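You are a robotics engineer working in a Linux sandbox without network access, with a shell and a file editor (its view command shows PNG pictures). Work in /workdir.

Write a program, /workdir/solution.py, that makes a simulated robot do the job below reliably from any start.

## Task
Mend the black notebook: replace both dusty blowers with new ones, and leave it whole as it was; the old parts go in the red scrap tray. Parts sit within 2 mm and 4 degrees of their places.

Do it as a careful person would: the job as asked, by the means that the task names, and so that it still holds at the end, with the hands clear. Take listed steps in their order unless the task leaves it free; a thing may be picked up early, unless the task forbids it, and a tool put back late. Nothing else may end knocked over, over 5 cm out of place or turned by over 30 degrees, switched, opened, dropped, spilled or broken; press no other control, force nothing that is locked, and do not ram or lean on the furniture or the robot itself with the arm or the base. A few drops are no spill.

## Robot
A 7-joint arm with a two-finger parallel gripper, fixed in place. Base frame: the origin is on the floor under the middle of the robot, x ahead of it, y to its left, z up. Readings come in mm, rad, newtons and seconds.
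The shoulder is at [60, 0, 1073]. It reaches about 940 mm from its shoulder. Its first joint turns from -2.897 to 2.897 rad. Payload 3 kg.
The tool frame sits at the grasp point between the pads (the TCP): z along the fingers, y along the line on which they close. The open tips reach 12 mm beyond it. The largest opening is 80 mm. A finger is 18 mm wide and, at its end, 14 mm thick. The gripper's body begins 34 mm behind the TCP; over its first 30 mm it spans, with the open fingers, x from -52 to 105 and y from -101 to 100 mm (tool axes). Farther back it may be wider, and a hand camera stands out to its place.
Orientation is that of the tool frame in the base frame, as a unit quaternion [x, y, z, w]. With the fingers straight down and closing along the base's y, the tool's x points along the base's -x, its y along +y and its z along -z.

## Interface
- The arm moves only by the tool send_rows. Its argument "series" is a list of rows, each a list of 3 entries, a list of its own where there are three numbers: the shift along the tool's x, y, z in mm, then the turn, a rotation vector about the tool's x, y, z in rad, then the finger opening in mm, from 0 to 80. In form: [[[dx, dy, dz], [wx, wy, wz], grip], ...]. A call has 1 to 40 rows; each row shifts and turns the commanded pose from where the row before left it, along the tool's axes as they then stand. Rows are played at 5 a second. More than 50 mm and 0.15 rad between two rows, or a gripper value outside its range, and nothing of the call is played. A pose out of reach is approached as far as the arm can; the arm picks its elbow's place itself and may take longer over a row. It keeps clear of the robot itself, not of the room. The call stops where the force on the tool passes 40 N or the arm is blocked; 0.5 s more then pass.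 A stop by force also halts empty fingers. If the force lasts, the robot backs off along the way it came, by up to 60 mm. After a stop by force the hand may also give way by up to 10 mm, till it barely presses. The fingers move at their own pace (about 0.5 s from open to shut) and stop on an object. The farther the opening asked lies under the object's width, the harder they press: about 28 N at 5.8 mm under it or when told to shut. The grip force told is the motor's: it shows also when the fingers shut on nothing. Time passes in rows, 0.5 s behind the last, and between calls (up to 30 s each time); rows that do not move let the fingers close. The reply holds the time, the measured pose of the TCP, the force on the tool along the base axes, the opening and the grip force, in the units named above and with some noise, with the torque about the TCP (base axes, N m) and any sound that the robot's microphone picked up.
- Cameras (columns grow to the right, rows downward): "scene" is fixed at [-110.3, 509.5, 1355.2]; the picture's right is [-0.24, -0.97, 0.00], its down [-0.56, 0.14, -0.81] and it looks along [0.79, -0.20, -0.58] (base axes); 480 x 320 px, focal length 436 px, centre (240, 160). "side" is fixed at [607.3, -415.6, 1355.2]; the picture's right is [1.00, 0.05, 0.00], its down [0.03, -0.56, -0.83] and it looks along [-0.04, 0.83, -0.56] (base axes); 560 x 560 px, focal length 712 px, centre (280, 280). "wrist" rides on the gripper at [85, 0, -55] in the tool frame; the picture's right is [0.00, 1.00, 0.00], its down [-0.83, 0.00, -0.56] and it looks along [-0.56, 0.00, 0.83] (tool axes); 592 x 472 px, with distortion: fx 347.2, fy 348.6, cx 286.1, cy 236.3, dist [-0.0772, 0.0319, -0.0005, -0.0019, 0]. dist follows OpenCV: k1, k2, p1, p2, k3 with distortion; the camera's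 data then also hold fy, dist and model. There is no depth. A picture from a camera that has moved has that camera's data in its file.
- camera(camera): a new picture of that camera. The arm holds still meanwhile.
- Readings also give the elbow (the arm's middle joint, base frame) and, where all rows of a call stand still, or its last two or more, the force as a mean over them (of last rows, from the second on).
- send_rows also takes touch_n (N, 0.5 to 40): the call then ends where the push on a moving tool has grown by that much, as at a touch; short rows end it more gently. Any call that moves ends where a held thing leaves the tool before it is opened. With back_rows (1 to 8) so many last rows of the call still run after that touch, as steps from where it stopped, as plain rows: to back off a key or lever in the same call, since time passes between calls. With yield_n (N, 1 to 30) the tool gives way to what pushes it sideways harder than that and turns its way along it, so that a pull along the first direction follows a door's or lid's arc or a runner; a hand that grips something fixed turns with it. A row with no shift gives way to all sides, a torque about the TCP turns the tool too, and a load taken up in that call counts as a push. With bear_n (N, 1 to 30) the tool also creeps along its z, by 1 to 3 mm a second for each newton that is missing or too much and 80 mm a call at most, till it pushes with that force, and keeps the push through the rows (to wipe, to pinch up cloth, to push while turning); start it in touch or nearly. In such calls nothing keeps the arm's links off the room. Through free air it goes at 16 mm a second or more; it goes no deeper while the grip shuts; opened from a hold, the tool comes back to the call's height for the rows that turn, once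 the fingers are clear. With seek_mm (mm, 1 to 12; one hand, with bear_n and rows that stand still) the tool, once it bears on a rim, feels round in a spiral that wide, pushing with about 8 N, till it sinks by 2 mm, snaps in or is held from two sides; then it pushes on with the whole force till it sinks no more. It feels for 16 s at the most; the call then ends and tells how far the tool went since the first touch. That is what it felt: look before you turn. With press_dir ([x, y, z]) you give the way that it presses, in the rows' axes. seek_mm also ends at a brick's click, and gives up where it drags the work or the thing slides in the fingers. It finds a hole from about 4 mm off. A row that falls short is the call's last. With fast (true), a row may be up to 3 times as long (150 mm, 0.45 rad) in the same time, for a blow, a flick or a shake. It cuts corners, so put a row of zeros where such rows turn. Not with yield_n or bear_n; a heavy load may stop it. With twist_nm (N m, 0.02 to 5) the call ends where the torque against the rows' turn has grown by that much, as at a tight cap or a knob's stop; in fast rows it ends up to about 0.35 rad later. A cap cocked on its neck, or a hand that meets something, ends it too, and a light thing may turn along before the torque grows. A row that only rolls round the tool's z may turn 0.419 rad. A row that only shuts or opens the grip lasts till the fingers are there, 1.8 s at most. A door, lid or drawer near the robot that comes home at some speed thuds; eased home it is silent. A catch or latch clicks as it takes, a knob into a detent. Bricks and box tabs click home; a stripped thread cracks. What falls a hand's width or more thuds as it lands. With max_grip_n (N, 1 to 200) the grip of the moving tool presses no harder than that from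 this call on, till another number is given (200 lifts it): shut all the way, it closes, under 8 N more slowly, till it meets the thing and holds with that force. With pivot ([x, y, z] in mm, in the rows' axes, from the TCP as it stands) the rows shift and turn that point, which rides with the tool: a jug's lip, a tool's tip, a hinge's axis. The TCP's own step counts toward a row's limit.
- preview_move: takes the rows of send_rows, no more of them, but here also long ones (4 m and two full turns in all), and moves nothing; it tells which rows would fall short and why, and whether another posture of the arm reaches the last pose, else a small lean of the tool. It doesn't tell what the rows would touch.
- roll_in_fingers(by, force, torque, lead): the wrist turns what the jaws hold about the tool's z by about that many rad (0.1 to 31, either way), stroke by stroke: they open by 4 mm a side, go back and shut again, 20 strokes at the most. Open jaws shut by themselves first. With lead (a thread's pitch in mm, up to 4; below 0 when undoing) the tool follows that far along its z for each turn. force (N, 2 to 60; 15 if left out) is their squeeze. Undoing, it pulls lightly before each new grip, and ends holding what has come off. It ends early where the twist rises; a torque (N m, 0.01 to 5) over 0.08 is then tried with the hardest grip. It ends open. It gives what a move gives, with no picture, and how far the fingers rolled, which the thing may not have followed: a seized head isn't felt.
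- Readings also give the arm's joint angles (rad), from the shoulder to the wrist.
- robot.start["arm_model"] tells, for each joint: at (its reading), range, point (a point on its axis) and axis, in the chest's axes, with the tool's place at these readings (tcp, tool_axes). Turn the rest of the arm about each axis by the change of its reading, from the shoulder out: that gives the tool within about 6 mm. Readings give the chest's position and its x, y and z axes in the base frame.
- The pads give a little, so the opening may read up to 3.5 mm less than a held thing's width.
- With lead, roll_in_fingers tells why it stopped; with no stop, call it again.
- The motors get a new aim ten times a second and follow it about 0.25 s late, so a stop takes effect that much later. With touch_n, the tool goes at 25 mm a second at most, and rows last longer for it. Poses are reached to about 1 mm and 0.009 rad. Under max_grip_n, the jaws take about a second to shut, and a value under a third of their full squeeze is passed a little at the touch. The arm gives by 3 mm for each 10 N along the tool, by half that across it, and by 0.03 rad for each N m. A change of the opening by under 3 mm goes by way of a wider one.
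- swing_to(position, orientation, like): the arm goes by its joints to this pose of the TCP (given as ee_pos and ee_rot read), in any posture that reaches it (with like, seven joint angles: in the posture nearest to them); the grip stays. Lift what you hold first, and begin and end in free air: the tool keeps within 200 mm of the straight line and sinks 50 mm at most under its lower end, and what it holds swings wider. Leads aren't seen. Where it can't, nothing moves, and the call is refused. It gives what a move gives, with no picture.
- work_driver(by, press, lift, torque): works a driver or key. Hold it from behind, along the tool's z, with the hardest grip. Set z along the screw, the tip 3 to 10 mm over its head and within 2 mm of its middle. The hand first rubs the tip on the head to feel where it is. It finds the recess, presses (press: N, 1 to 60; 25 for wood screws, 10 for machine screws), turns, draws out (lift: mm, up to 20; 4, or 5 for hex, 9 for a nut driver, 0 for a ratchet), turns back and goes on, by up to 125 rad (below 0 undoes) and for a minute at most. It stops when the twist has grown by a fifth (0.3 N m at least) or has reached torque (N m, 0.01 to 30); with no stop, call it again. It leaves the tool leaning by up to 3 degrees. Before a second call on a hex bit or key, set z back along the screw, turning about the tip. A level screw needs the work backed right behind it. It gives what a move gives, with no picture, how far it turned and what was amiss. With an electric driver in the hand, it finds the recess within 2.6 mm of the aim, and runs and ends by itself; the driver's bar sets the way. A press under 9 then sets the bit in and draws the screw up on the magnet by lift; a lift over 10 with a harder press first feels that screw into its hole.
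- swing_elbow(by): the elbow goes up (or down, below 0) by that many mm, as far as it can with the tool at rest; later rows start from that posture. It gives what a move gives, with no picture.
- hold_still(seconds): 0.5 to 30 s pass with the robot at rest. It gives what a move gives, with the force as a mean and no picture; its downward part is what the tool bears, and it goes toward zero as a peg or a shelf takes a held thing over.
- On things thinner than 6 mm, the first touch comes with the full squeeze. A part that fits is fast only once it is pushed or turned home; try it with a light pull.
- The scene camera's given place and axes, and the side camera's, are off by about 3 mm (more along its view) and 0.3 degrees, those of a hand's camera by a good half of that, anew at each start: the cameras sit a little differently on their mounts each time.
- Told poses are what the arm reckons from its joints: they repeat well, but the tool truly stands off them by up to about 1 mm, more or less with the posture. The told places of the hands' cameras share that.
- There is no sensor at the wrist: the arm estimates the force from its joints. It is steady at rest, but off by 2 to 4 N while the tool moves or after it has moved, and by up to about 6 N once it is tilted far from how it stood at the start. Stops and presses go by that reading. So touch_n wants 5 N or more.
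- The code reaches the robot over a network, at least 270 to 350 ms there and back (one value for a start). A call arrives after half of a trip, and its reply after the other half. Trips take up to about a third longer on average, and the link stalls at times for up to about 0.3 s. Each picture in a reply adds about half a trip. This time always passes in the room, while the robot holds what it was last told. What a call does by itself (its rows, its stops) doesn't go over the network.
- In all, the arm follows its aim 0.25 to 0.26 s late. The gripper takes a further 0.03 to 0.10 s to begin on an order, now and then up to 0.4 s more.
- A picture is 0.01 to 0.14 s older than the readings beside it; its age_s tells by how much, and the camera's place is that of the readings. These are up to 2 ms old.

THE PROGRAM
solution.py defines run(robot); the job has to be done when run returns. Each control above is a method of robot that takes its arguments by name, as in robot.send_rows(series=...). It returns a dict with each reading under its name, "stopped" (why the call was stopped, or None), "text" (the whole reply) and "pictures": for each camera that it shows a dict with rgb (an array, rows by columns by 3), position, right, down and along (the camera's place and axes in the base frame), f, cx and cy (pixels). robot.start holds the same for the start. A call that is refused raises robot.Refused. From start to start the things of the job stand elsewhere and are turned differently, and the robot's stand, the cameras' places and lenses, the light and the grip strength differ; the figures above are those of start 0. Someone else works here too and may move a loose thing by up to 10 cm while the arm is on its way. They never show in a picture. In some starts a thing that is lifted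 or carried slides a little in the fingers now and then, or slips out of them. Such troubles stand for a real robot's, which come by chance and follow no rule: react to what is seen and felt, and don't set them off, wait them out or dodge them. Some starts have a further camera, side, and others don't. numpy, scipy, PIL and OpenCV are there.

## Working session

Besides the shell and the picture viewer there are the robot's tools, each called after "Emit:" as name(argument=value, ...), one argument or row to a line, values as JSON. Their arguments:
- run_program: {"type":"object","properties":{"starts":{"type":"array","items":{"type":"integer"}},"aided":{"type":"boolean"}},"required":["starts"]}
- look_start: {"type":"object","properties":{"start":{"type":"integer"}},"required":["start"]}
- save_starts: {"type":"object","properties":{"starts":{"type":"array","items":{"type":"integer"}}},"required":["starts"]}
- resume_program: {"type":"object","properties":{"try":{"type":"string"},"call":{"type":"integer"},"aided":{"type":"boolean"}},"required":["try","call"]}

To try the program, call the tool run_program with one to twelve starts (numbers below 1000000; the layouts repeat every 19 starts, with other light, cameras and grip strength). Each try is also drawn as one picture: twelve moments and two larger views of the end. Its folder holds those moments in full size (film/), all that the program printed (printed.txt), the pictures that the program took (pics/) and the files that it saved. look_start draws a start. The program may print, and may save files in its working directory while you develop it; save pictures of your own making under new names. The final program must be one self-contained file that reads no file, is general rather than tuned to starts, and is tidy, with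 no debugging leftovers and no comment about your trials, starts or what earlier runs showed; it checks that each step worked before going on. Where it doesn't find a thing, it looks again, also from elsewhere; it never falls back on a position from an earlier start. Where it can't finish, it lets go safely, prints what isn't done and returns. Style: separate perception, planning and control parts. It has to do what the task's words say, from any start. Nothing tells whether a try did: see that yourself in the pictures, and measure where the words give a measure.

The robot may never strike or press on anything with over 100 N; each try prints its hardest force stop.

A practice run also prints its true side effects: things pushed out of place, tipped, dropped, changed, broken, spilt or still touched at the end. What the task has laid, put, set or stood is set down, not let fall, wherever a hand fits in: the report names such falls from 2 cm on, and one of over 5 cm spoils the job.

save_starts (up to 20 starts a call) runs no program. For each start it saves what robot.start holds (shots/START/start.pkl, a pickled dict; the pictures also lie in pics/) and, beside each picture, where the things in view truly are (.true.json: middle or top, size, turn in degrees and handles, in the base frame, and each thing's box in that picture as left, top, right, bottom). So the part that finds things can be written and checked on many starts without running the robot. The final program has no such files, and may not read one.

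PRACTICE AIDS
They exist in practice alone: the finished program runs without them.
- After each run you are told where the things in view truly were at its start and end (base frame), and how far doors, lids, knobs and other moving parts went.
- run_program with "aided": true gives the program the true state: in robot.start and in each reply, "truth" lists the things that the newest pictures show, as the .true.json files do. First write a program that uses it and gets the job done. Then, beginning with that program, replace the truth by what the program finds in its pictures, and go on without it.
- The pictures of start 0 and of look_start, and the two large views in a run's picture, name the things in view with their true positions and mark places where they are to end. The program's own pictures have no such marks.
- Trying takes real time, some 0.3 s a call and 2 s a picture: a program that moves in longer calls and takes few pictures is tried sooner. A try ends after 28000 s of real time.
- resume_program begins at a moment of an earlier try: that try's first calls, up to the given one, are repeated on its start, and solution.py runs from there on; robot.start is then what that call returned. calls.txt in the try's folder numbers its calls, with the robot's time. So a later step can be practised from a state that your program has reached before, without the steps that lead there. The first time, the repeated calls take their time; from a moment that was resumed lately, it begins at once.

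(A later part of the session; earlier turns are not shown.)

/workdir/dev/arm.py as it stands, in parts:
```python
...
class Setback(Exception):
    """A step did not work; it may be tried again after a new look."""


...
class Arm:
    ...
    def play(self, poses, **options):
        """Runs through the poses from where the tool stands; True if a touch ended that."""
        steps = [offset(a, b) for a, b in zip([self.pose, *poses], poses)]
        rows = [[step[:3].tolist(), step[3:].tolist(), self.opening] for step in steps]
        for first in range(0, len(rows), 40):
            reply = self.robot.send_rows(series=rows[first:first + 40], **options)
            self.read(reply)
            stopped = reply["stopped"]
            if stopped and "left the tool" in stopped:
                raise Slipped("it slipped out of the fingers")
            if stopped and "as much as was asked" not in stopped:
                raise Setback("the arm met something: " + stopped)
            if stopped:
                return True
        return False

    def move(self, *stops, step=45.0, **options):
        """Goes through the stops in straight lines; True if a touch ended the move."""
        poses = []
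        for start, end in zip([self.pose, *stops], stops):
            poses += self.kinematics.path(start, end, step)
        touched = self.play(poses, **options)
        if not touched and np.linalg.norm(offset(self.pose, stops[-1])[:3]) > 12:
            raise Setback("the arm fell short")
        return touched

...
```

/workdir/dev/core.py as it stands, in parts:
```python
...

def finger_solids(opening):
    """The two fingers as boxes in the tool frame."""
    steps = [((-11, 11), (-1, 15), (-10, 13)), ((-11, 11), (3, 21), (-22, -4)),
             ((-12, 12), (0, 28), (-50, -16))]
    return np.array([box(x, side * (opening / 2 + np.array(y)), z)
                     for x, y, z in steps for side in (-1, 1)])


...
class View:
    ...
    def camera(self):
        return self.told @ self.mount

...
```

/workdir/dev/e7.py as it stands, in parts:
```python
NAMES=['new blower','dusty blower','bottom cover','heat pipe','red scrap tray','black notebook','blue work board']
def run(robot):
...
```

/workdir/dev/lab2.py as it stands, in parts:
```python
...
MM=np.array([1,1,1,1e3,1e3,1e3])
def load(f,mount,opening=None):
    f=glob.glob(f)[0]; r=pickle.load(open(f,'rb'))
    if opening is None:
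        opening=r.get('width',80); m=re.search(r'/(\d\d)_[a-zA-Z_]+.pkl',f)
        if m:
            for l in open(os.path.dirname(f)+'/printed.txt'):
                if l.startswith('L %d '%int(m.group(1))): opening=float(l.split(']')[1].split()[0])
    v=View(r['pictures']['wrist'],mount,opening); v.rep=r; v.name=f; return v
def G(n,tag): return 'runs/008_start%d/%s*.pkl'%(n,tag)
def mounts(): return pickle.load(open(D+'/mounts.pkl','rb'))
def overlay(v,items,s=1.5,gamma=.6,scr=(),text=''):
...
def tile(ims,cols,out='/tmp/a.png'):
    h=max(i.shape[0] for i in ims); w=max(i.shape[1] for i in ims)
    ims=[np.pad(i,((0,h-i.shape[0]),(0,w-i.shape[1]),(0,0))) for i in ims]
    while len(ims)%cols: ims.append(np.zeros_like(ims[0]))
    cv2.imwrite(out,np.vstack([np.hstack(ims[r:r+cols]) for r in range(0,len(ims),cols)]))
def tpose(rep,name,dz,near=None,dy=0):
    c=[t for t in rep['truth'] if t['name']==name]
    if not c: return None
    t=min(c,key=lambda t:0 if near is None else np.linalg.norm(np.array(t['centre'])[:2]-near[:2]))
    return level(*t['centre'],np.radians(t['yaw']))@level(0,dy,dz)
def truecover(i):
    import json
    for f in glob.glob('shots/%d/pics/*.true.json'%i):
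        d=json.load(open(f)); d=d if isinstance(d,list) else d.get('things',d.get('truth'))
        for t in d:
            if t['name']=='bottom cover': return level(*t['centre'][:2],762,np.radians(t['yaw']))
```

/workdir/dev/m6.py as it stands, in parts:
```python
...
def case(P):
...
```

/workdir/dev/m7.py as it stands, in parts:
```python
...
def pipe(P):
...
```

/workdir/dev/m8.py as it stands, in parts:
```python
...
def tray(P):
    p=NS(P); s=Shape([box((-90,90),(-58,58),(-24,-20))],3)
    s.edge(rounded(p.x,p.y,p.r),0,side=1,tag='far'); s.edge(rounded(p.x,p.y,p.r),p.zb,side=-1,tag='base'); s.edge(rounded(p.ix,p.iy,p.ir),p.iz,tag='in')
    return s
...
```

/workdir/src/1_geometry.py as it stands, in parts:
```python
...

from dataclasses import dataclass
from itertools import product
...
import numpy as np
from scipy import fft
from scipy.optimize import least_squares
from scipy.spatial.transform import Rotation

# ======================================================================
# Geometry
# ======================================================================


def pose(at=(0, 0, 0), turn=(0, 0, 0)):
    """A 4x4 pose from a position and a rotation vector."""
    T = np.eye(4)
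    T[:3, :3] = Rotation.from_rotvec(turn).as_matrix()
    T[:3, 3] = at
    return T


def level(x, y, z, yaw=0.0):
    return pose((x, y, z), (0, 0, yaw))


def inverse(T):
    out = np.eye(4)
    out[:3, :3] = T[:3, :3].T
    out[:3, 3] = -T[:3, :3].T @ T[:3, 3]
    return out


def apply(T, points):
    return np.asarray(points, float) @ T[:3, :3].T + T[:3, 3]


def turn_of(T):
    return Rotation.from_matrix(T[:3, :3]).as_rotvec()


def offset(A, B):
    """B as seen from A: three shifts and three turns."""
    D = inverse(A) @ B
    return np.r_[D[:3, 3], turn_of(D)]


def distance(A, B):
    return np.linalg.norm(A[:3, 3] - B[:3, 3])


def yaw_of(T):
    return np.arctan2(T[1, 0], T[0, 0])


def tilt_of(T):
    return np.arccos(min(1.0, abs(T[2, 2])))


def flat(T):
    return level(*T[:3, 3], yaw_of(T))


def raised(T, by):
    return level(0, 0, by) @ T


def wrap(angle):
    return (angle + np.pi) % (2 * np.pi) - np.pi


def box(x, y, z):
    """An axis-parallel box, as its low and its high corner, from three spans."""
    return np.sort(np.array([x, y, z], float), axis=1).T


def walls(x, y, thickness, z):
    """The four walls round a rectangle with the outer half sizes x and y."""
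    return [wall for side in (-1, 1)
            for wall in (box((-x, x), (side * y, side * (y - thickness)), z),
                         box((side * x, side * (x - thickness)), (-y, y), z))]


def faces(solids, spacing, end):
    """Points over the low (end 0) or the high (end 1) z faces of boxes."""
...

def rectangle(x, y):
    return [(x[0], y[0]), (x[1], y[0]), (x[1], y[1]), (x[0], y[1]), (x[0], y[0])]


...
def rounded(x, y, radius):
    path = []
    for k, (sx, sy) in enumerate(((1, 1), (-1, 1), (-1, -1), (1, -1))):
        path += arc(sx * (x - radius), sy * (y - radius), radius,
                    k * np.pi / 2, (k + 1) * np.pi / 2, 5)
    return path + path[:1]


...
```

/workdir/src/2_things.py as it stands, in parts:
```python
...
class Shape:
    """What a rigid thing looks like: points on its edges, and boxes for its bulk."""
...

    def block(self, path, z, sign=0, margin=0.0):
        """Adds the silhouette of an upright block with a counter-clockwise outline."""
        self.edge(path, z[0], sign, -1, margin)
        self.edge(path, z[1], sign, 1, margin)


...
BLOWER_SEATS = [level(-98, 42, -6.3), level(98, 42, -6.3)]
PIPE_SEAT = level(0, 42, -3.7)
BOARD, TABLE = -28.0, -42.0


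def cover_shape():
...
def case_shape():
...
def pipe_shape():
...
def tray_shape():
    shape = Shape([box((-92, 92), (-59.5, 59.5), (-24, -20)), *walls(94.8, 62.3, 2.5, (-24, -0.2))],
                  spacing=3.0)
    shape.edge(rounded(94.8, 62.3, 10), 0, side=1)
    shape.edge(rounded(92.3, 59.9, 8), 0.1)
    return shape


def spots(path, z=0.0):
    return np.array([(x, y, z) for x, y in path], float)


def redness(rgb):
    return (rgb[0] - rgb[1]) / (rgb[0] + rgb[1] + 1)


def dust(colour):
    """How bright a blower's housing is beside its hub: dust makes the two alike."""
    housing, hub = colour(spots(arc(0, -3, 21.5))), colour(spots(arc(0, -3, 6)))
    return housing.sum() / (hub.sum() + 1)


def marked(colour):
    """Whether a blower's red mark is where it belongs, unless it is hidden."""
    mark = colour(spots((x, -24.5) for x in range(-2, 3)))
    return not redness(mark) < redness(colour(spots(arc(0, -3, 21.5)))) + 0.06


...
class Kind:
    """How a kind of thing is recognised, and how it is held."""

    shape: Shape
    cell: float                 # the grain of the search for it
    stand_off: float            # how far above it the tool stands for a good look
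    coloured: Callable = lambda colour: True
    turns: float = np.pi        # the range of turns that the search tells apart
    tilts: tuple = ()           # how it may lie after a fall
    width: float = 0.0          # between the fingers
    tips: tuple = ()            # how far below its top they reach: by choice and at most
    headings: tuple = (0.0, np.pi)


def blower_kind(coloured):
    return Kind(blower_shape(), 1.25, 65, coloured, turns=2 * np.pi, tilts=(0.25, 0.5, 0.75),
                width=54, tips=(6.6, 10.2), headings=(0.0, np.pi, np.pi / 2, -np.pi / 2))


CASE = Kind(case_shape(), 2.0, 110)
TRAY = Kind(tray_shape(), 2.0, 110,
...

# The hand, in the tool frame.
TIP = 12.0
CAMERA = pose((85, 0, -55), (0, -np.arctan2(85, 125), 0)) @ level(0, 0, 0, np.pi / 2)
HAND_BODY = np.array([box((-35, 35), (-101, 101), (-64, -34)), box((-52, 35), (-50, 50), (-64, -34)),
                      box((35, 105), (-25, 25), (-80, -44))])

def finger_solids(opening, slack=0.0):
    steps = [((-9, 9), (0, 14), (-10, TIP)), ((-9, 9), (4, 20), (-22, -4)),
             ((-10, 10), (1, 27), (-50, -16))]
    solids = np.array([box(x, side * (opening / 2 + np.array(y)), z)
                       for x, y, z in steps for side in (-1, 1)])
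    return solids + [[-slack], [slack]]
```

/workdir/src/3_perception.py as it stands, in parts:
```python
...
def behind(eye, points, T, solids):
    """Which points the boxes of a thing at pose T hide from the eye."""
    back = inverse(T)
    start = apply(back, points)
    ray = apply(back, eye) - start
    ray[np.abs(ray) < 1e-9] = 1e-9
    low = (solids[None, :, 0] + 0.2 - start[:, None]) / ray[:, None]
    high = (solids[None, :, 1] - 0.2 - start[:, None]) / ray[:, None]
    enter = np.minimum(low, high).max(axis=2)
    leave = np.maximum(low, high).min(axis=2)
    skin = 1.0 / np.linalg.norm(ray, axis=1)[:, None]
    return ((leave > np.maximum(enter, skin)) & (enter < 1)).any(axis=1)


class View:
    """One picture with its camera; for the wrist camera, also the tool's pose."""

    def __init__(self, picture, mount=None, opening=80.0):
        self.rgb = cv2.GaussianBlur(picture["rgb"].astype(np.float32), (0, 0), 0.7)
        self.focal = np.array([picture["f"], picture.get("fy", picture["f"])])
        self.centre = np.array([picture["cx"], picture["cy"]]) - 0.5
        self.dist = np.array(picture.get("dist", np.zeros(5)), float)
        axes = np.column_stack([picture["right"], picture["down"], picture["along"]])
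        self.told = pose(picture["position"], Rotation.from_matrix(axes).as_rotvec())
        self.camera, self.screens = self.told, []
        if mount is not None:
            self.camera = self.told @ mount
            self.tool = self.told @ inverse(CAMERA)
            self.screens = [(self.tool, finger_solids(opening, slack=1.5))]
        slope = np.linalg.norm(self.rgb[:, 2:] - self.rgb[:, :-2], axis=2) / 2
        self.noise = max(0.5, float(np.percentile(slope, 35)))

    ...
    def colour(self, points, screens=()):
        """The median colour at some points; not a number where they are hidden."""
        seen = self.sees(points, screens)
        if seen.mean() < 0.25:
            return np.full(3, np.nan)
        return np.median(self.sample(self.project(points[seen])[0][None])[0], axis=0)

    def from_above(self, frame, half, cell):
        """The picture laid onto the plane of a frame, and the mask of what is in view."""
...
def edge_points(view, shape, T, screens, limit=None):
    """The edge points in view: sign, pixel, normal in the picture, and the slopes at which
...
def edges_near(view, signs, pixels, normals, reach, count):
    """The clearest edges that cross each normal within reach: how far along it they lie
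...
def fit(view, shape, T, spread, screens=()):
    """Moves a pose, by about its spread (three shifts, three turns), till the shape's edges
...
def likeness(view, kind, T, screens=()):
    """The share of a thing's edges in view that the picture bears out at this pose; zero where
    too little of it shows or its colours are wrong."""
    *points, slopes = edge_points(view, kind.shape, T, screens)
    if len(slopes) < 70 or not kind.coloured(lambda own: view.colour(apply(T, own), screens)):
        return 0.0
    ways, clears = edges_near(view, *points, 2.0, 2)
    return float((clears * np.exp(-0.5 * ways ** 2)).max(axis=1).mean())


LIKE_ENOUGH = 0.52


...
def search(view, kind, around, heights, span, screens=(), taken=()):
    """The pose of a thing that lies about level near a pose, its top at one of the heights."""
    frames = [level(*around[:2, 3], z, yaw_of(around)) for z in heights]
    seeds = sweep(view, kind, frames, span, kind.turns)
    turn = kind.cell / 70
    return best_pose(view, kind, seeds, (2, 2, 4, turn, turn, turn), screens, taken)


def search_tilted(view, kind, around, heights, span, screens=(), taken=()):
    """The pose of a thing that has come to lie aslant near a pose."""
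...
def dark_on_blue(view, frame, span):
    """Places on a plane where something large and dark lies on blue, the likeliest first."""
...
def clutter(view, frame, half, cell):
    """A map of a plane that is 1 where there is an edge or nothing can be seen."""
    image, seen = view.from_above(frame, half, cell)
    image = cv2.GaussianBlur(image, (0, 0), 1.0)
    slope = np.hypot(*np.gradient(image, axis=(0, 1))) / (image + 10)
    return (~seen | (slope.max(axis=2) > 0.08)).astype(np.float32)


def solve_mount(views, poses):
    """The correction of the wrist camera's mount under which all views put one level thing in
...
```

View /workdir/start0/pics/000_side.png

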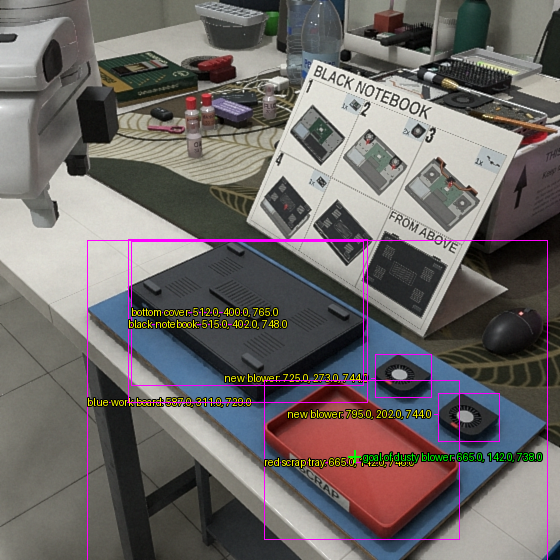

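```bash
cd /workdir; cat > dev/t2.py <<'EOF'
from lab2 import *
MO=mounts(); ims=[]
for n in (0,2,3,8):
    T=truecover(n)
    for tag in ('01','24','27'):
        v=load(G(n,tag),MO[n]); t=time.time()
        tt=tpose(v.rep,'red scrap tray',10)
        Y=search(v,TRAY,T@level(260,-30,0,.4),(758,),150); t2=time.time()
        F=fit(v,TRAY.shape,T@level(290,-75,-3.6),(4,4,3,.01,.01,.05))
        col=v.colour(apply(F,spots(rounded(84,52,8),-20)))
        print(n,tag,[(offset(T,X)*MM).round(1).tolist()+[round(likeness(v,k,X),2)] if X is not None else None for k,X in ((TRAY,Y),(TRAY,F))],col,len(edge_points(v,TRAY.shape,F,())[0]),round(t2-t,1))
        ims.append(overlay(v,[(TRAY,F)],s=.8,text='%d %s'%(n,tag)))
tile(ims,3)
EOF
python3 dev/t2.py
```

```text
0 01 [None, [288.4, -74.3, -3.1, 2.8, -0.9, 3.2, 0.0]] [nan nan nan] 96 0.9
0 24 [[338.3, -74.5, -3.6, 2.8, 1.2, 1.6, 0.76], [294.3, -74.6, -3.6, 5.7, 0.5, 1.9, 0.0]] [49.71 41.05 34.75] 301 0.8
0 27 [[289.1, -74.5, -3.6, 1.2, 0.4, 1.8, 0.95], [289.1, -74.5, -3.6, 1.1, 0.3, 1.8, 0.95]] [111.96  60.79  62.58] 260 0.7
2 01 [None, [289.3, -76.6, -3.1, 4.4, -1.6, -1.4, 0.0]] [nan nan nan] 100 0.8Traceback (most recent call last):
  File "/workdir/dev/t2.py", line 6, in <module>
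    v=load(G(n,tag),MO[n]); t=time.time()
  File "/workdir/dev/lab2.py", line 8, in load
    f=glob.glob(f)[0]; r=pickle.load(open(f,'rb'))
      ~~~~~~~~~~~~^^^
IndexError: list index out of range
```

View /tmp/a.png

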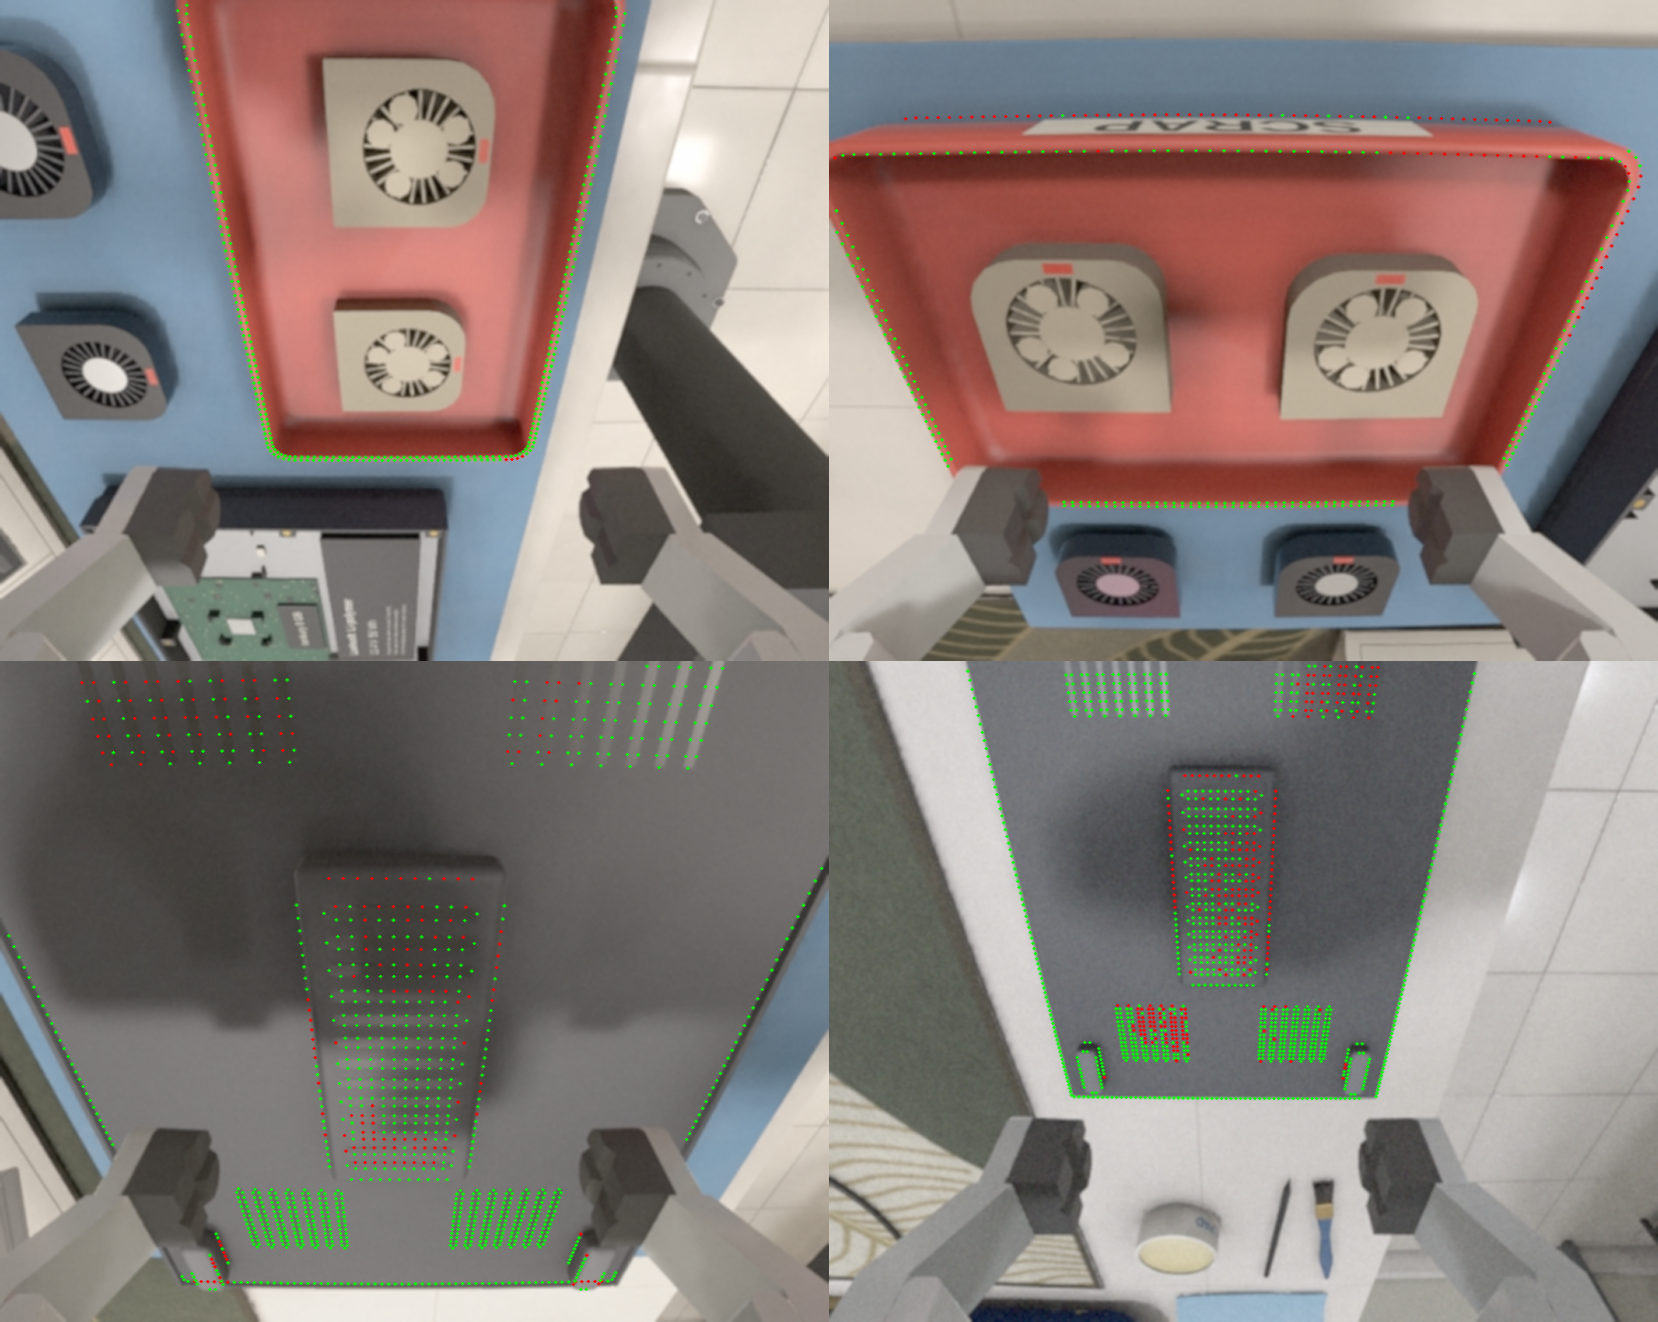

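```bash
cd /workdir; grep -v '^L ' runs/008_start0/printed.txt | cut -c1-230 | head -40; grep -h -i -A3 "seek" runs/00[2-7]*/printed.txt | head -20; python3 - <<'EOF'
import pickle
r=pickle.load(open('runs/008_start0/41_over_new.pkl','rb')); print(r.keys()); print(r.get('text'))
s=pickle.load(open('shots/0/start.pkl','rb')); print(s.keys())
EOF
cat > dev/t3.py <<'EOF'
from lab2 import *
MO=mounts(); ims=[]
for n in (0,2,3,5,8,10):
    T=truecover(n); v=load(G(n,'02'),MO[n]); fr=T@level(-300,0,-42)
    im,seen=v.from_above(fr,(400,250),5.); c=clutter(v,fr,(400,250),5.)
    im=im[:,:,::-1].astype(np.uint8).copy(); im2=im.copy(); im2[c>0]=(0,0,255)
    ims.append(cv2.resize(np.hstack([im,im2])[::-1],None,fx=2.4,fy=2.4,interpolation=0))
tile(ims,2)
EOF
python3 dev/t3.py
```

```text
grip 43.7 28.3 [0.12, -0.65, 1.07] [512.8 400.  775.5] [0.8 0.  0.5] [-2.  1. -0.]
    heard: pop
go [169.1 679.3 728. ] -> [170.9 680.1 736.6] [1.8 0.8 0. ] [ 1.  2. -2.] stopped in r [0.5, -0.8, 0.9] 43.7 27.7
grip 59.8 0.0 [-0.15, -0.33, 0.5] [170.9 680.  736.7] [1.8 0.7 0.1] [-2.  1. -2.]
grip 33.6 28.0 [-1.12, -2.54, 0.52] [543.6 428.1 760.9] [ 1.5 -1.  -1.1] [-3. -3. -3.]
    heard: pop
go [306.9 541.4 729. ] -> [309.5 542.2 736.9] [2.6 0.8 0. ] [-1. -3. -1.] stopped in r [-2.0, 0.4, 1.2] 33.6 28.2
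grip 45.5 0.0 [-0.75, -0.12, 0.15] [309.6 542.1 736.9] [2.7 0.7 0. ] [-1. -3. -1.]
grip 52.9 28.1 [-0.5, -2.93, 0.77] [474.5 498.3 761. ] [ 1.5 -0.7  0. ] [-3.  3. -2.]
    heard: pop
go [633.2 173.8 747. ] -> [634.8 173.4 755.2] [ 1.6 -0.4  0. ] [ 2. -1. -2.] stopped in r [-1.2, -1.8, 1.5] 52.9 27.9
grip 62.8 0.0 [-0.69, -1.17, 0.52] [634.8 173.4 755.2] [ 1.6 -0.4  0. ] [ 2. -1. -2.]
grip 52.9 28.3 [-1.16, -0.31, 1.05] [613.5 359.4 761.7] [ 1.5 -0.6  0.7] [ 3.  1. -0.]
    heard: pop
go [696.8 110.2 747. ] -> [697.3 109.6 755.4] [ 0.5 -0.6  0. ] [ 3.  1. -0.] stopped in r [0.0, -0.6, 0.4] 52.9 28.2
grip 62.8 0.1 [0.24, -0.99, 0.31] [697.3 109.6 755.3] [ 0.5 -0.6 -0.1] [ 3.  1. -0.]
grip 52.9 27.9 [0.94, -0.53, 0.22] [725.7 272.7 756.3] [ 0.7 -0.3  0.3] [ 1.  2. -2.]
go [472.4 499.  753. ] -> [473.5 498.9 761.2] [ 1.1 -0.1  0. ] [-0.  4. -0.] stopped in r [2.0, 1.2, 0.5] 52.9 28.7 heard: snap
go [472.4 499.  757.7] -> [473.5 498.9 761.2] [ 1.1 -0.1  3.5] [-0.  4. -0.] None [0.6, -0.9, 5.9] 52.9 27.8
grip 62.8 0.1 [0.13, -0.96, 0.34] [473.1 498.8 761. ] [ 0.7 -0.2 -0.2] [ 3. -3. -0.]
grip 52.9 27.7 [0.08, -0.39, 0.44] [795.  201.2 756.7] [ 0.  -0.8  0.7] [ 3. -3. -0.]
go [611.  360.4 753. ] -> [611.9 360.3 764.8] [ 0.9 -0.1  0. ] [ 3. -3. -0.] stopped in r [1.1, -0.8, 1.3] 52.9 27.3 heard: snap
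go [611.  360.4 761.3] -> [611.8 360.3 764.7] [ 0.8 -0.1  3.4] [ 4. -2. -0.] None [0.5, 0.9, 7.7] 52.9 27.7
grip 62.8 0.1 [0.73, -0.19, 0.96] [611.6 359.4 764.6] [ 0.6 -1.  -0.2] [ 3. -3. -0.]
grip 33.6 27.6 [1.03, -0.53, 1.63] [312.7 543.8 737.4] [ 0.6 -0.1  0.4] [ 4. -0.  0.]
go [541.7 429.7 754. ] -> [541.4 430.1 763.9] [-0.3  0.4  0. ] [-2.  5.  1.] stopped in r [-0.2, 0.4, 2.8] 33.6 27.6 heard: snap
go [541.7 429.7 760.4] -> [541.5 430.2 763.4] [-0.2  0.5  3. ] [-2.  5.  1.] None [-1.7, 1.8, 7.1] 33.8 27.5
grip 45.5 0.0 [-0.03, -0.74, 0.65] [541.7 430.4 763.4] [ 0.   0.7 -0.5] [-11.   9.   1.]
grip 43.7 27.9 [0.46, -1.06, 1.04] [170.9 680.8 735.7] [-0.1 -0.2 -0.3] [ 3. -3.  1.]
go [512. 400. 767.] -> [512.1 400.1 774.9] [0.1 0.1 0. ] [ 1. -3. -2.] stopped in r [1.4, -0.4, 0.7] 43.7 28.2 heard: snap
go [512.  400.  771.4] -> [511.9 400.  774.9] [-0.1  0.   3.5] [ 1. -7. -3.] None [1.7, 0.5, 2.4] 43.7 28.0
grip 59.8 0.1 [0.11, -0.95, 0.12] [511.8 399.9 774.9] [-0.2 -0.1  0. ] [ 0. -4. -0.]
dict_keys(['stopped', 'text', 'taken', 'truth', 'pictures'])
taken
dict_keys(['stopped', 'text', 'clock', 'ee_pos', 'ee_rot', 'contact_force', 'moment', 'grip_width', 'gripper_force', 'joint angles', 'elbow', 'chest position', 'chest axes', 'pictures', 'arm_model'])
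```

View /tmp/a.png

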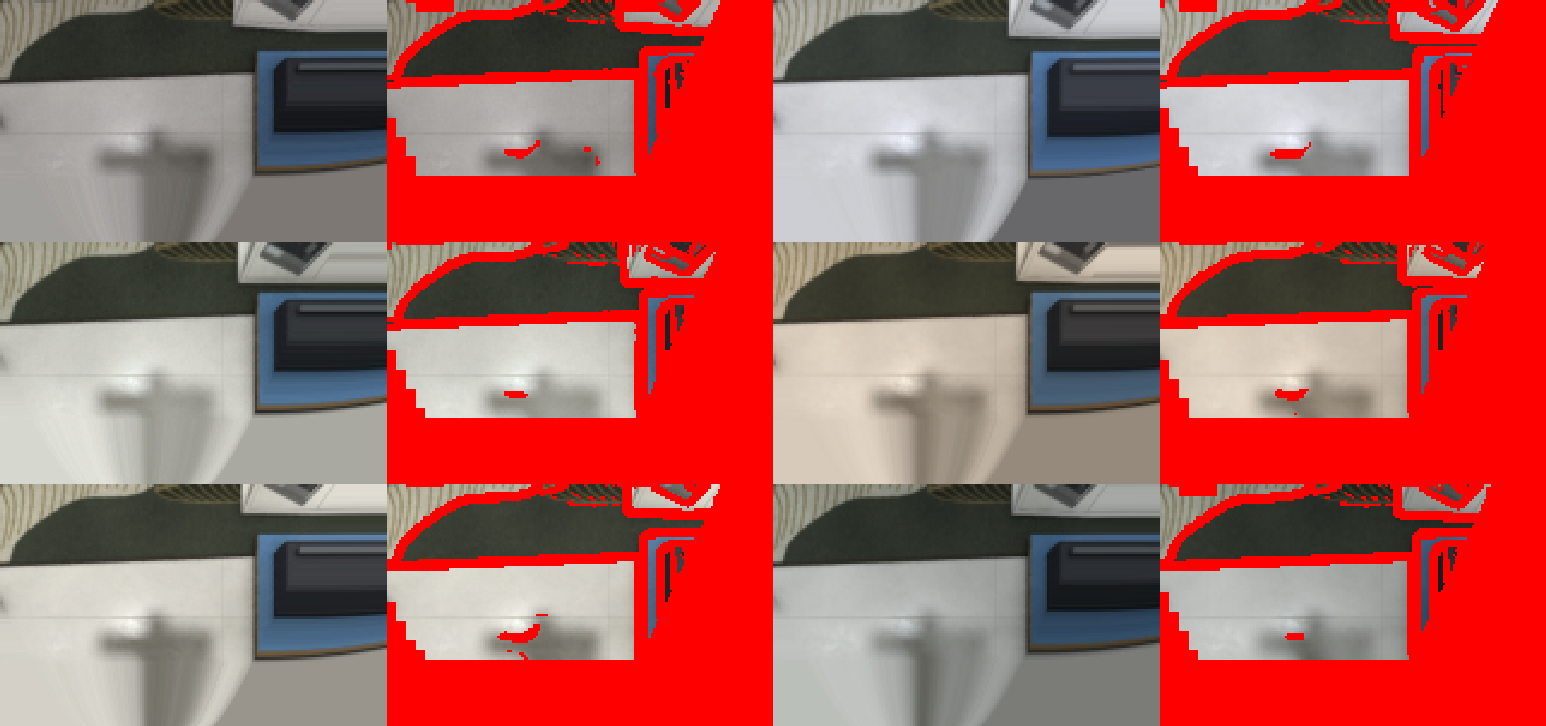

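```bash
cd /workdir; python3 - <<'EOF'
import re
p='src/1_geometry.py'; s=open(p).read()
s=s.replace('''from scipy import fft
''','''from scipy import fft
from scipy.ndimage import maximum_filter1d
''')
s=s.replace('''def raised(T, by):''','''def settled(T):
    """A pose without its tilt, where that is too small to count."""
    return flat(T) if tilt_of(T) < 0.05 else T


def raised(T, by):''')
s=s.replace('''def rectangle(x, y):''','''def crossing(starts, rays, solids):
    """How far along its ray each point enters and leaves each box."""
    rays = np.where(np.abs(rays) < 1e-9, 1e-9, rays)[..., None, :]
    low, high = ((solids[None, :, end] - starts[:, None]) / rays for end in (0, 1))
    return np.minimum(low, high).max(axis=2), np.maximum(low, high).min(axis=2)


def widened(solids, by):
    return solids + np.outer((-1, 1), np.ones(3) * by)


def rectangle(x, y):''')
open(p,'w').write(s)

p='src/2_things.py'; s=open(p).read()
s=s.replace('''    def block(self, path, z, sign=0, margin=0.0):''','''    def spread(self, play):
        """The shifts and turns that each move the farthest edge by about play."""
        x, y = np.abs(self.points[:, :2]).max(axis=0)
        return play / np.array([1, 1, 1, y, x, np.hypot(x, y)])

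    def block(self, path, z, sign=0, margin=0.0):''')
s=s.replace('''BOARD, TABLE = -28.0, -42.0
''','''TRAY_FLOOR = -20.0
BOARD, TABLE = -28.0, -42.0
LEAFLET = np.array([box((-230, 230), (175, 400), (TABLE, 100)),
                    box((-230, 230), (215, 400), (100, 230))])
''')
s=s.replace('''    shape = Shape([box((-92, 92), (-59.5, 59.5), (-24, -20)), *walls(94.8, 62.3, 2.5, (-24, -0.2))],
                  spacing=3.0)''','''    shape = Shape([box((-92, 92), (-59.5, 59.5), (-24, TRAY_FLOOR)),
                   *walls(94.8, 62.3, 2.5, (-24, -0.2))], spacing=3.0)''')
s=s.replace('''    tips: tuple = ()            # how far below its top they reach: by choice and at most
    headings: tuple = (0.0, np.pi)
''','''    tips: tuple = ()            # how far below its top they reach: by choice and at most
    headings: tuple = (0.0, np.pi)

    @property
    def opening(self):
        return self.width + 11
''')
a=s.index('CASE = Kind('); b=s.index('# The hand, in the tool frame.')
s=s[:a]+'''CASE = Kind(case_shape(), 2.0, 140, turns=2 * np.pi)
TRAY = Kind(tray_shape(), 2.0, 140, red_inside)
COVER = Kind(cover_shape(), 2.5, 105, tilts=(0.07, 0.14, 0.21), width=44, tips=(-1.3, -1.0))
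PIPE = Kind(pipe_shape(), 2.0, 90, tilts=(0.09, 0.18, 0.3), width=34, tips=(8.3, 8.8))
OLD_BLOWER = blower_kind(lambda colour: marked(colour) and not dust(colour) < 0.65)
NEW_BLOWER = blower_kind(lambda colour: marked(colour) and not dust(colour) > 0.8)


class Thing:
    """A thing on the bench: where it was last seen, and the thing that it rests in."""

    def __init__(self, name, kind):
        self.name, self.kind = name, kind
        self.pose = None
        self.holder = None
        self.lost = False
        self.missed_grips = 0

    @property
    def body(self):
        return self.pose, self.kind.shape.solids


'''+s[b:]
s=s.replace('''def dust(colour):''','''def red_inside(colour):
    return not redness(colour(spots(rounded(84, 52, 8), TRAY_FLOOR))) < 0.12


def dust(colour):''')
s=s.replace('''def finger_solids(opening, slack=0.0):''','''def finger_solids(opening):''')
s=s.replace('''    solids = np.array([box(x, side * (opening / 2 + np.array(y)), z)
                       for x, y, z in steps for side in (-1, 1)])
    return solids + [[-slack], [slack]]
''','''    return np.array([box(x, side * (opening / 2 + np.array(y)), z)
                     for x, y, z in steps for side in (-1, 1)])
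''')
open(p,'w').write(s)

p='src/3_perception.py'; s=open(p).read()
a=s.index('    start = apply(back, points)'); b=s.index('class View')
s=s[:a]+'''    starts = apply(back, points)
    rays = apply(back, eye) - starts
    enter, leave = crossing(starts, rays, widened(solids, -0.2))
    skin = 1.0 / np.linalg.norm(rays, axis=1)[:, None]
    return ((leave > np.maximum(enter, skin)) & (enter < 1)).any(axis=1)


'''+s[b:]
s=s.replace("finger_solids(opening, slack=1.5)","widened(finger_solids(opening), 1.5)")
s=s.replace('''    """The share of a thing's edges in view that the picture bears out at this pose; zero where
    too little of it shows or its colours are wrong."""
    *points, slopes = edge_points(view, kind.shape, T, screens)
    if len(slopes) < 70 or not kind.coloured(lambda own: view.colour(apply(T, own), screens)):
        return 0.0
    ways, clears = edges_near(view, *points, 2.0, 2)
    return float((clears * np.exp(-0.5 * ways ** 2)).max(axis=1).mean())


LIKE_ENOUGH = 0.52
''','''    """The share of a thing's edges in view that the picture bears out at this pose. It is low
    where only the edges of one direction agree, and zero where too little of the thing shows
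    or its colours are wrong."""
    *points, slopes = edge_points(view, kind.shape, T, screens)
    crosswise = np.abs(slopes[:, 0]) > np.abs(slopes[:, 1])
    if len(slopes) < 70 or min(crosswise.sum(), (~crosswise).sum()) < 12:
        return 0.0
    if not kind.coloured(lambda own: view.colour(apply(T, own), screens)):
        return 0.0
    ways, clears = edges_near(view, *points, 2.0, 2)
    borne = (clears * np.exp(-0.5 * ways ** 2)).max(axis=1)
    return min(borne.mean(), borne[crosswise].mean() + 0.2, borne[~crosswise].mean() + 0.2)


LIKE_ENOUGH, SURE = 0.52, 0.72
''')
s=s.replace("(slope.max(axis=2) > 0.08)","(slope.max(axis=2) > 0.13)")
s+='''

# ======================================================================
# Perception: keeping track of the things
# ======================================================================


class Scene:
    """The things on the bench. The bench's frame is where the closed notebook was found, with
    y pointing away from the robot."""

    MAP_HALF, MAP_CELL = (700.0, 200.0), 5.0

    def __init__(self):
        self.bench = None
        self.clutter = 1.0
        self.case = Thing("notebook", CASE)
        self.cover = Thing("cover", COVER)
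        self.pipe = Thing("heat pipe", PIPE)
        self.tray = Thing("scrap tray", TRAY)
        self.old = [Thing("dusty blower", OLD_BLOWER) for _ in BLOWER_SEATS]
        self.new = [Thing("new blower", NEW_BLOWER) for _ in BLOWER_SEATS]
        self.things = [self.case, self.cover, self.pipe, self.tray, *self.old, *self.new]

    def others(self, thing):
        return [other for other in self.things if other is not thing and other.pose is not None]

    def bodies(self, but=None):
        return [other.body for other in self.others(but)]

    def set_bench(self, T):
        self.bench = self.cover.pose = self.case.pose = T
        self.cover.holder = self.case

    def map_clutter(self, view):
        seen = clutter(view, raised(self.bench, TABLE), self.MAP_HALF, self.MAP_CELL)
        self.clutter = np.minimum(self.clutter, seen)

    def place(self, thing, T):
        """Notes where a thing was seen. What rests in it has gone along, and so has the
        notebook with a part that is fast in it."""
        if thing.holder is self.case and distance(T, thing.pose) > 5:
            moved = flat(T @ inverse(thing.pose) @ self.case.pose)
            self.place(self.case, raised(moved, self.case.pose[2, 3] - moved[2, 3]))
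        T = T if thing.kind.tilts else flat(T)
        for other in self.others(thing):
            if other.holder is thing:
                other.pose = T @ inverse(thing.pose) @ other.pose
        thing.pose, thing.lost = T, False

    def follow(self, view, thing, play=2.0):
        """Measures a thing that should be within about play of where it was; False if not."""
        kind, screens = thing.kind, self.bodies(thing)
        spread = kind.shape.spread(play)
        if not kind.tilts:
            spread[3:5] = 0.002
        T = fit(view, kind.shape, thing.pose, spread, screens)
        if likeness(view, kind, T, screens) < LIKE_ENOUGH:
            return False
        self.place(thing, T)
        return True

    def find(self, view, thing, around, span):
        """Searches a picture for a thing within span of a pose; False if it is not there."""
        kind, screens = thing.kind, self.bodies(thing)
        taken = [other.pose for other in self.others(thing)
                 if other.kind.width == kind.width > 0 and not other.lost]
        heights = self.bench[2, 3] + kind.shape.depth + np.linspace(TABLE, 0, 4)

        def rating(T):
            return 0.0 if T is None else likeness(view, kind, T, screens)

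        T = search(view, kind, around, heights, span, screens, taken)
        if kind.tilts and thing.pose is not None and rating(T) < SURE:
            aslant = search_tilted(view, kind, around, heights[1:], 60, screens, taken)
            T = max(T, aslant, key=rating)
        if T is not None:
            self.place(thing, T)
        return T is not None
'''
open(p,'w').write(s)
EOF
cat > src/4_planning.py <<'EOF'

# ======================================================================
# Planning
# ======================================================================


def hand(frame, at, heading=0.0, lean=0.0):
    """A tool pose with the fingers down into a frame. The camera stands toward the heading;
    lean tips the hand about the line on which the fingers close, camera side up."""
    return frame @ level(*at, heading) @ pose(turn=(np.pi, 0, 0)) @ pose(turn=(0, lean, 0))


class Kinematics:
    """The arm's reach and the travel of its last joint."""

    ARM, WRIST, TOOL = 719.0, 88.0, 207.0
    TWIST_GAP = np.pi / 4

    def __init__(self, start):
        self.shoulder = np.array(start["chest position"]) + 60 * np.array(start["chest axes"][0])

    def radius(self, T):
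        return np.linalg.norm(T[:2, 3] - self.shoulder[:2])

    def bearing(self, T):
        return np.arctan2(*(T[:2, 3] - self.shoulder[:2])[::-1])

    def spare_reach(self, tool):
        flange = tool[:3, 3] - self.TOOL * tool[:3, 2] - self.shoulder
        along = flange @ tool[:3, 2]
        across = np.linalg.norm(flange - along * tool[:3, 2])
        return self.ARM - np.hypot(along, across - self.WRIST)

    def twist(self, tool):
        """How far the hand is turned, from 0 to 2 pi, past the gap in its last joint's travel."""
        return (yaw_of(tool) - self.bearing(tool) - self.TWIST_GAP) % (2 * np.pi)

    def can_reach(self, tool):
        return self.spare_reach(tool) > 12 and abs(self.twist(tool) - np.pi) < np.pi - 0.45

    def path(self, start, end, step):
        """Poses along a straight line, turning the way round that the last joint allows."""
        swing = (self.twist(end) - self.twist(start)
                 + wrap(self.bearing(end) - self.bearing(start)))
        rest = turn_of(inverse(start) @ level(0, 0, 0, -swing) @ end)
        shift = end[:3, 3] - start[:3, 3]
        count = int(np.ceil(max(1e-6, np.linalg.norm(shift) / step,
                                (abs(swing) + np.linalg.norm(rest)) / 0.13)))
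        poses = []
        for t in np.arange(1, count + 1) / count:
            poses.append(level(0, 0, 0, swing * t) @ start @ pose(turn=rest * t))
            poses[-1][:3, 3] = start[:3, 3] + shift * t
        return poses


@dataclass
class Goal:
    """Where a part is to go: a pose in its holder's frame or, with none, in the base frame."""

    place: np.ndarray
    holder: Thing = None

    @property
    def pose(self):
        return self.place if self.holder is None else self.holder.pose @ self.place

    @property
    def is_seat(self):
        return self.holder is not None and self.holder.kind is CASE

    def is_met(self, thing):
        """Whether a part lies in its seat, or anywhere on the floor of the tray."""
        if self.is_seat:
            miss = offset(self.pose, thing.pose)
            return np.linalg.norm(miss[:3]) < 4 and np.linalg.norm(miss[3:]) < 0.09
        if self.holder is not None:
            x, y, z = offset(self.holder.pose, thing.pose)[:3]
            return abs(x) < 70 and abs(y) < 38 and z < TRAY_FLOOR + thing.kind.shape.depth + 4
        return distance(self.pose, thing.pose) < 30


@dataclass
class Plan:
    """The tool's pose in a part's frame, the part's goal, and by how much the hand would be
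    short of room or reach."""

    grasp: np.ndarray
    goal: Goal
    lack: float
    cost: float


class Planner:
    """Chooses where to look from, how to grip, where to lay things aside and which way to go."""

    LEANS = np.radians([0, -10, 10, -20, 20, -30, 30])
    BODY_POINTS = faces(HAND_BODY, 8.0, 1)

    def __init__(self, scene, kinematics):
        self.scene, self.kinematics = scene, kinematics

    def hand_points(self, opening):
        return np.vstack([self.BODY_POINTS, faces(finger_solids(opening), 3.5, 1)])

    def clearance(self, points, slack, but=None, ground=BOARD):
        """The height of points above all that is under them or less than slack beside them."""
        bench = self.scene.bench
        least = points[:, 2].min() - bench[2, 3] - ground
        for T, solids in [*self.scene.bodies(but), (bench, LEAFLET)]:
            back = inverse(T)
            enter, leave = crossing(apply(back, points), back[:3, 2],
                                    widened(solids, (slack, slack, 0)))
            least = min(least, -leave[leave > enter].max(initial=-np.inf))
        return least

    def lookouts(self, target, height):
        """Tool poses for a look at a place from a height: with the camera toward the bench's
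        front, and then toward its sides."""
        bench, points = self.scene.bench, self.hand_points(80)
        poses = []
        for heading in yaw_of(bench) + np.array([-np.pi / 2, 0, np.pi]):
            above = level(*target[:2, 3], bench[2, 3] + height, heading)
            outward = level(0, 0, 0, self.kinematics.bearing(target))[:3, 0]
            for shift in (0, -30, 30, -60, 60, -100, 100, -150):
                tool = level(*shift * outward) @ hand(above, (max(0, 0.45 * height - 50), 0, 0))
                if (self.kinematics.can_reach(tool) and self.kinematics.radius(tool) > 300
                        and self.clearance(apply(tool, points), 15) > 20):
                    poses.append(tool)
                    break
        return poses

    def search_round(self, thing):
        """Where to look for a thing, as lookout, middle and span of the search: where it was
        last seen, from ever more sides, and then round that place."""
        was, round_ = thing.pose, []
        for tool in self.lookouts(was, thing.kind.stand_off + 35)[:1]:
            round_.append((tool, was, 110))
        round_ += [(tool, was, 130) for tool in self.lookouts(was, 210)]
        for x, y in ((-130, 0), (130, 0), (0, -110), (-280, 0), (280, 0)):
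            beside = level(*self.scene.bench[:3, :2] @ (x, y)) @ was
            round_ += [(tool, beside, 130) for tool in self.lookouts(beside, 170)[:1]]
        return round_

    def calibration_round(self):
        stands = [((0, -20, 140), -np.pi / 2), ((80, -20, 100), -np.pi / 2),
                  ((-80, -20, 100), -np.pi / 2), ((-40, 0, 100), np.pi), ((40, 0, 100), 0)]
        poses = [hand(self.scene.bench, at, heading) for at, heading in stands]
        return [tool for tool in poses if self.kinematics.can_reach(tool)]

    def route(self, start, end, opening):
        """Stops for the empty hand: a straight line, raised where it comes close to something."""
        points = self.hand_points(opening)
        poses = [start, *self.kinematics.path(start, end, 40)]
        lifts = np.clip([25 - self.clearance(apply(T, points), 12) for T in poses], 0, 100)
        return [*map(raised, poses, maximum_filter1d(lifts, 3)), end]

    def carry(self, start, end, thing, held):
        """Stops that take a held part low over all that is on its way, to above its goal."""
        points = np.vstack([self.hand_points(thing.kind.width),
                            apply(held, thing.kind.shape.underside)])
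        poses = [start, *self.kinematics.path(start, end, 15)]
        heights = [T[2, 3] + 6 - self.clearance(apply(T, points), 10, thing) for T in poses]
        heights = np.minimum(maximum_filter1d(heights, 5), self.scene.bench[2, 3] + 70)
        return [raised(T, z - T[2, 3]) for T, z in zip(poses, heights)]

    def grasps(self, kind):
        by_choice, at_most = kind.tips
        for heading, lean in product(kind.headings, self.LEANS):
            depth = min(by_choice, at_most - 9 * abs(np.sin(lean)))
            yield hand(np.eye(4), (0, 0, -depth), heading, lean) @ level(0, 0, -TIP)

    def lack(self, thing, tool):
        """By how much the open hand at a part is short of reach, or of room beside the part."""
        points = apply(tool, self.hand_points(thing.kind.opening))
        in_reach = self.kinematics.can_reach(tool)
        return (max(0, -self.clearance(points, 1.0, thing, TABLE))
                + max(0, 3 - self.clearance(apply(tool, self.BODY_POINTS), 4.0, thing))
                + (0 if in_reach else 50 + max(0, -self.kinematics.spare_reach(tool))))

    def plans(self, thing, goals):
        """The ways to grip a part and take it to one of the goals, the best first."""
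        here, plans = settled(thing.pose), []
        free = [goal for goal in goals if goal.is_seat or self.is_free(thing, goal.pose)] or goals
        for grasp in self.grasps(thing.kind):
            start = here @ grasp
            lack = self.lack(thing, start)
            for goal in free:
                end = goal.pose @ grasp
                too_steep = 20 if goal.is_seat and tilt_of(end) > 0.2 else 0
                twists = np.array([self.kinematics.twist(start), self.kinematics.twist(end)])
                cost = (tilt_of(start) + tilt_of(end) + 0.05 * np.abs(twists - np.pi).sum()
                        + 0.1 * np.ptp(twists) + 0.0005 * distance(start, end))
                plans.append(Plan(grasp, goal, lack + self.lack(thing, end) + too_steep, cost))
        return sorted(plans, key=lambda plan: plan.cost + 0.5 * plan.lack)

    def is_free(self, thing, T, slack=6):
        return self.clearance(apply(T, thing.kind.shape.underside), slack, thing, TABLE) > -2

    def tray_places(self, thing):
        top = TRAY_FLOOR + thing.kind.shape.depth
        return [Goal(level(x, 0, top, yaw), self.scene.tray)
                for x in (-42, 42) for yaw in thing.kind.headings]

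    def parking(self, thing, spared=None):
        """The place on the bare table, near the notebook and well in reach, to lay a part down;
        not at the goal that is spared for the heat pipe."""
        scene, shape = self.scene, thing.kind.shape
        cell, (half_x, half_y) = scene.MAP_CELL, scene.MAP_HALF
        y, x = np.mgrid[-half_y:half_y + 1:cell, -half_x:half_x + 1:cell]
        busy = scene.clutter.copy()
        if spared is not None:
            points = apply(inverse(scene.bench) @ spared.pose, PIPE.shape.underside)
            low, high = points.min(axis=0) - 20, points.max(axis=0) + 20
            busy[(x > low[0]) & (x < high[0]) & (y > low[1]) & (y < high[1])] = 1
        options = []
        for yaw in (0, -np.pi / 2):
            points = apply(level(0, 0, 0, yaw), shape.underside)[:, :2]
            middle, size = (points.min(axis=0) + points.max(axis=0)) / 2, np.ptp(points, axis=0)
            window = tuple(2 * int(side / cell / 2) + 1 for side in size + 24)
            cost = 3000 * cv2.blur(busy, window) + np.abs(x) + 2 * np.abs(y + 40)
            cost = np.where(np.abs(y + 30) <= 60, cost, np.inf)[::2, ::2].ravel()
            places = np.column_stack([x[::2, ::2].ravel(), y[::2, ::2].ravel()]) - middle
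            options += [(cost[k], *places[k], yaw) for k in np.argsort(cost)[:600]]
        places = (scene.bench @ level(x, y, TABLE + shape.depth, yaw)
                  for _, x, y, yaw in sorted(options))
        return next(([Goal(T)] for T in places if self.is_handy(T) and self.is_free(thing, T, 25)), [])

    def is_handy(self, T):
        return (self.kinematics.spare_reach(hand(T, (0, 0, 0))) > 30
                and self.kinematics.radius(T) > 320)

EOF
cat > src/5_control.py <<'EOF'

# ======================================================================
# Control: the arm
# ======================================================================


class Setback(Exception):
    """A step did not work; it may be tried again after a new look."""


class Arm:
    """Moves the tool to poses in the base frame, and takes the wrist camera's pictures."""

    STILL = [[0, 0, 0], [0, 0, 0]]

    def __init__(self, robot):
        self.robot = robot
        self.kinematics = Kinematics(robot.start)
        self.mount = np.eye(4)
        self.bias = np.zeros(3)
        self.opening = 80.0
        self.snapped = False
        self.read(robot.start)
        self.aim = self.pose

    def read(self, reply):
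        turn = Rotation.from_quat(reply["ee_rot"]).as_rotvec()
        self.pose = pose(reply["ee_pos"] - self.bias, turn)
        self.width = reply["grip_width"]
        self.listen(reply)

    def listen(self, reply):
        heard = " ".join(line for line in reply["text"].splitlines() if "heard" in line)
        if "snap" in heard or "pop" in heard:
            self.snapped = heard.rfind("snap") > heard.rfind("pop")

    def view(self):
        """A new picture. Its camera's place also tells best where the tool stands."""
        reply = self.robot.camera(camera="wrist")
        self.listen(reply)
        view = View(reply["pictures"]["wrist"], self.mount, self.width)
        self.bias += 0.3 * (self.pose[:3, 3] - view.tool[:3, 3])
        self.pose = view.tool
        self.aim = self.aim @ pose(*offset(self.aim, view.tool).reshape(2, 3) / 2)
        return view

    def shift_mount(self, along_tool):
        self.mount = inverse(CAMERA) @ level(0, 0, along_tool) @ CAMERA @ self.mount

    def send(self, steps, end, **options):
        """Plays steps that lead to a pose; True if a touch ended them."""
        try:
            reply = self.robot.send_rows(series=[[*step, self.opening] for step in steps], **options)
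        except self.robot.Refused as refusal:
            raise Setback(f"the arm refused a move ({refusal})") from refusal
        self.read(reply)
        stopped = reply["stopped"]
        short = end is not None and distance(self.pose, end) > 15
        self.aim = self.pose if stopped or short or end is None else end
        if stopped and "left the tool" in stopped:
            raise Setback("a part slipped out of the fingers")
        if stopped and not options:
            raise Setback(f"the arm was stopped ({stopped})")
        if short and not stopped:
            raise Setback("the arm fell short")
        return bool(stopped)

    def move(self, *stops, step=45.0, **options):
        """Goes through the stops in straight lines; True if a touch ended the move."""
        poses = [self.aim]
        for stop in stops:
            if np.linalg.norm(offset(poses[-1], stop) * [1, 1, 1, 100, 100, 100]) > 0.05:
                poses += self.kinematics.path(poses[-1], stop, step)
        for first in range(0, len(poses) - 1, 40):
            run = poses[first:first + 41]
            steps = [offset(a, b).reshape(2, 3).tolist() for a, b in zip(run, run[1:])]
            if self.send(steps, run[-1], **options):
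                return True
        return False

    def set_fingers(self, opening):
        self.opening = float(opening)
        self.send([self.STILL] * 3, self.aim)

    def press(self, depth):
        """Aims below where the tool rests, which makes it push, and eases off again."""
        self.move(raised(self.aim, -depth), step=1.0)
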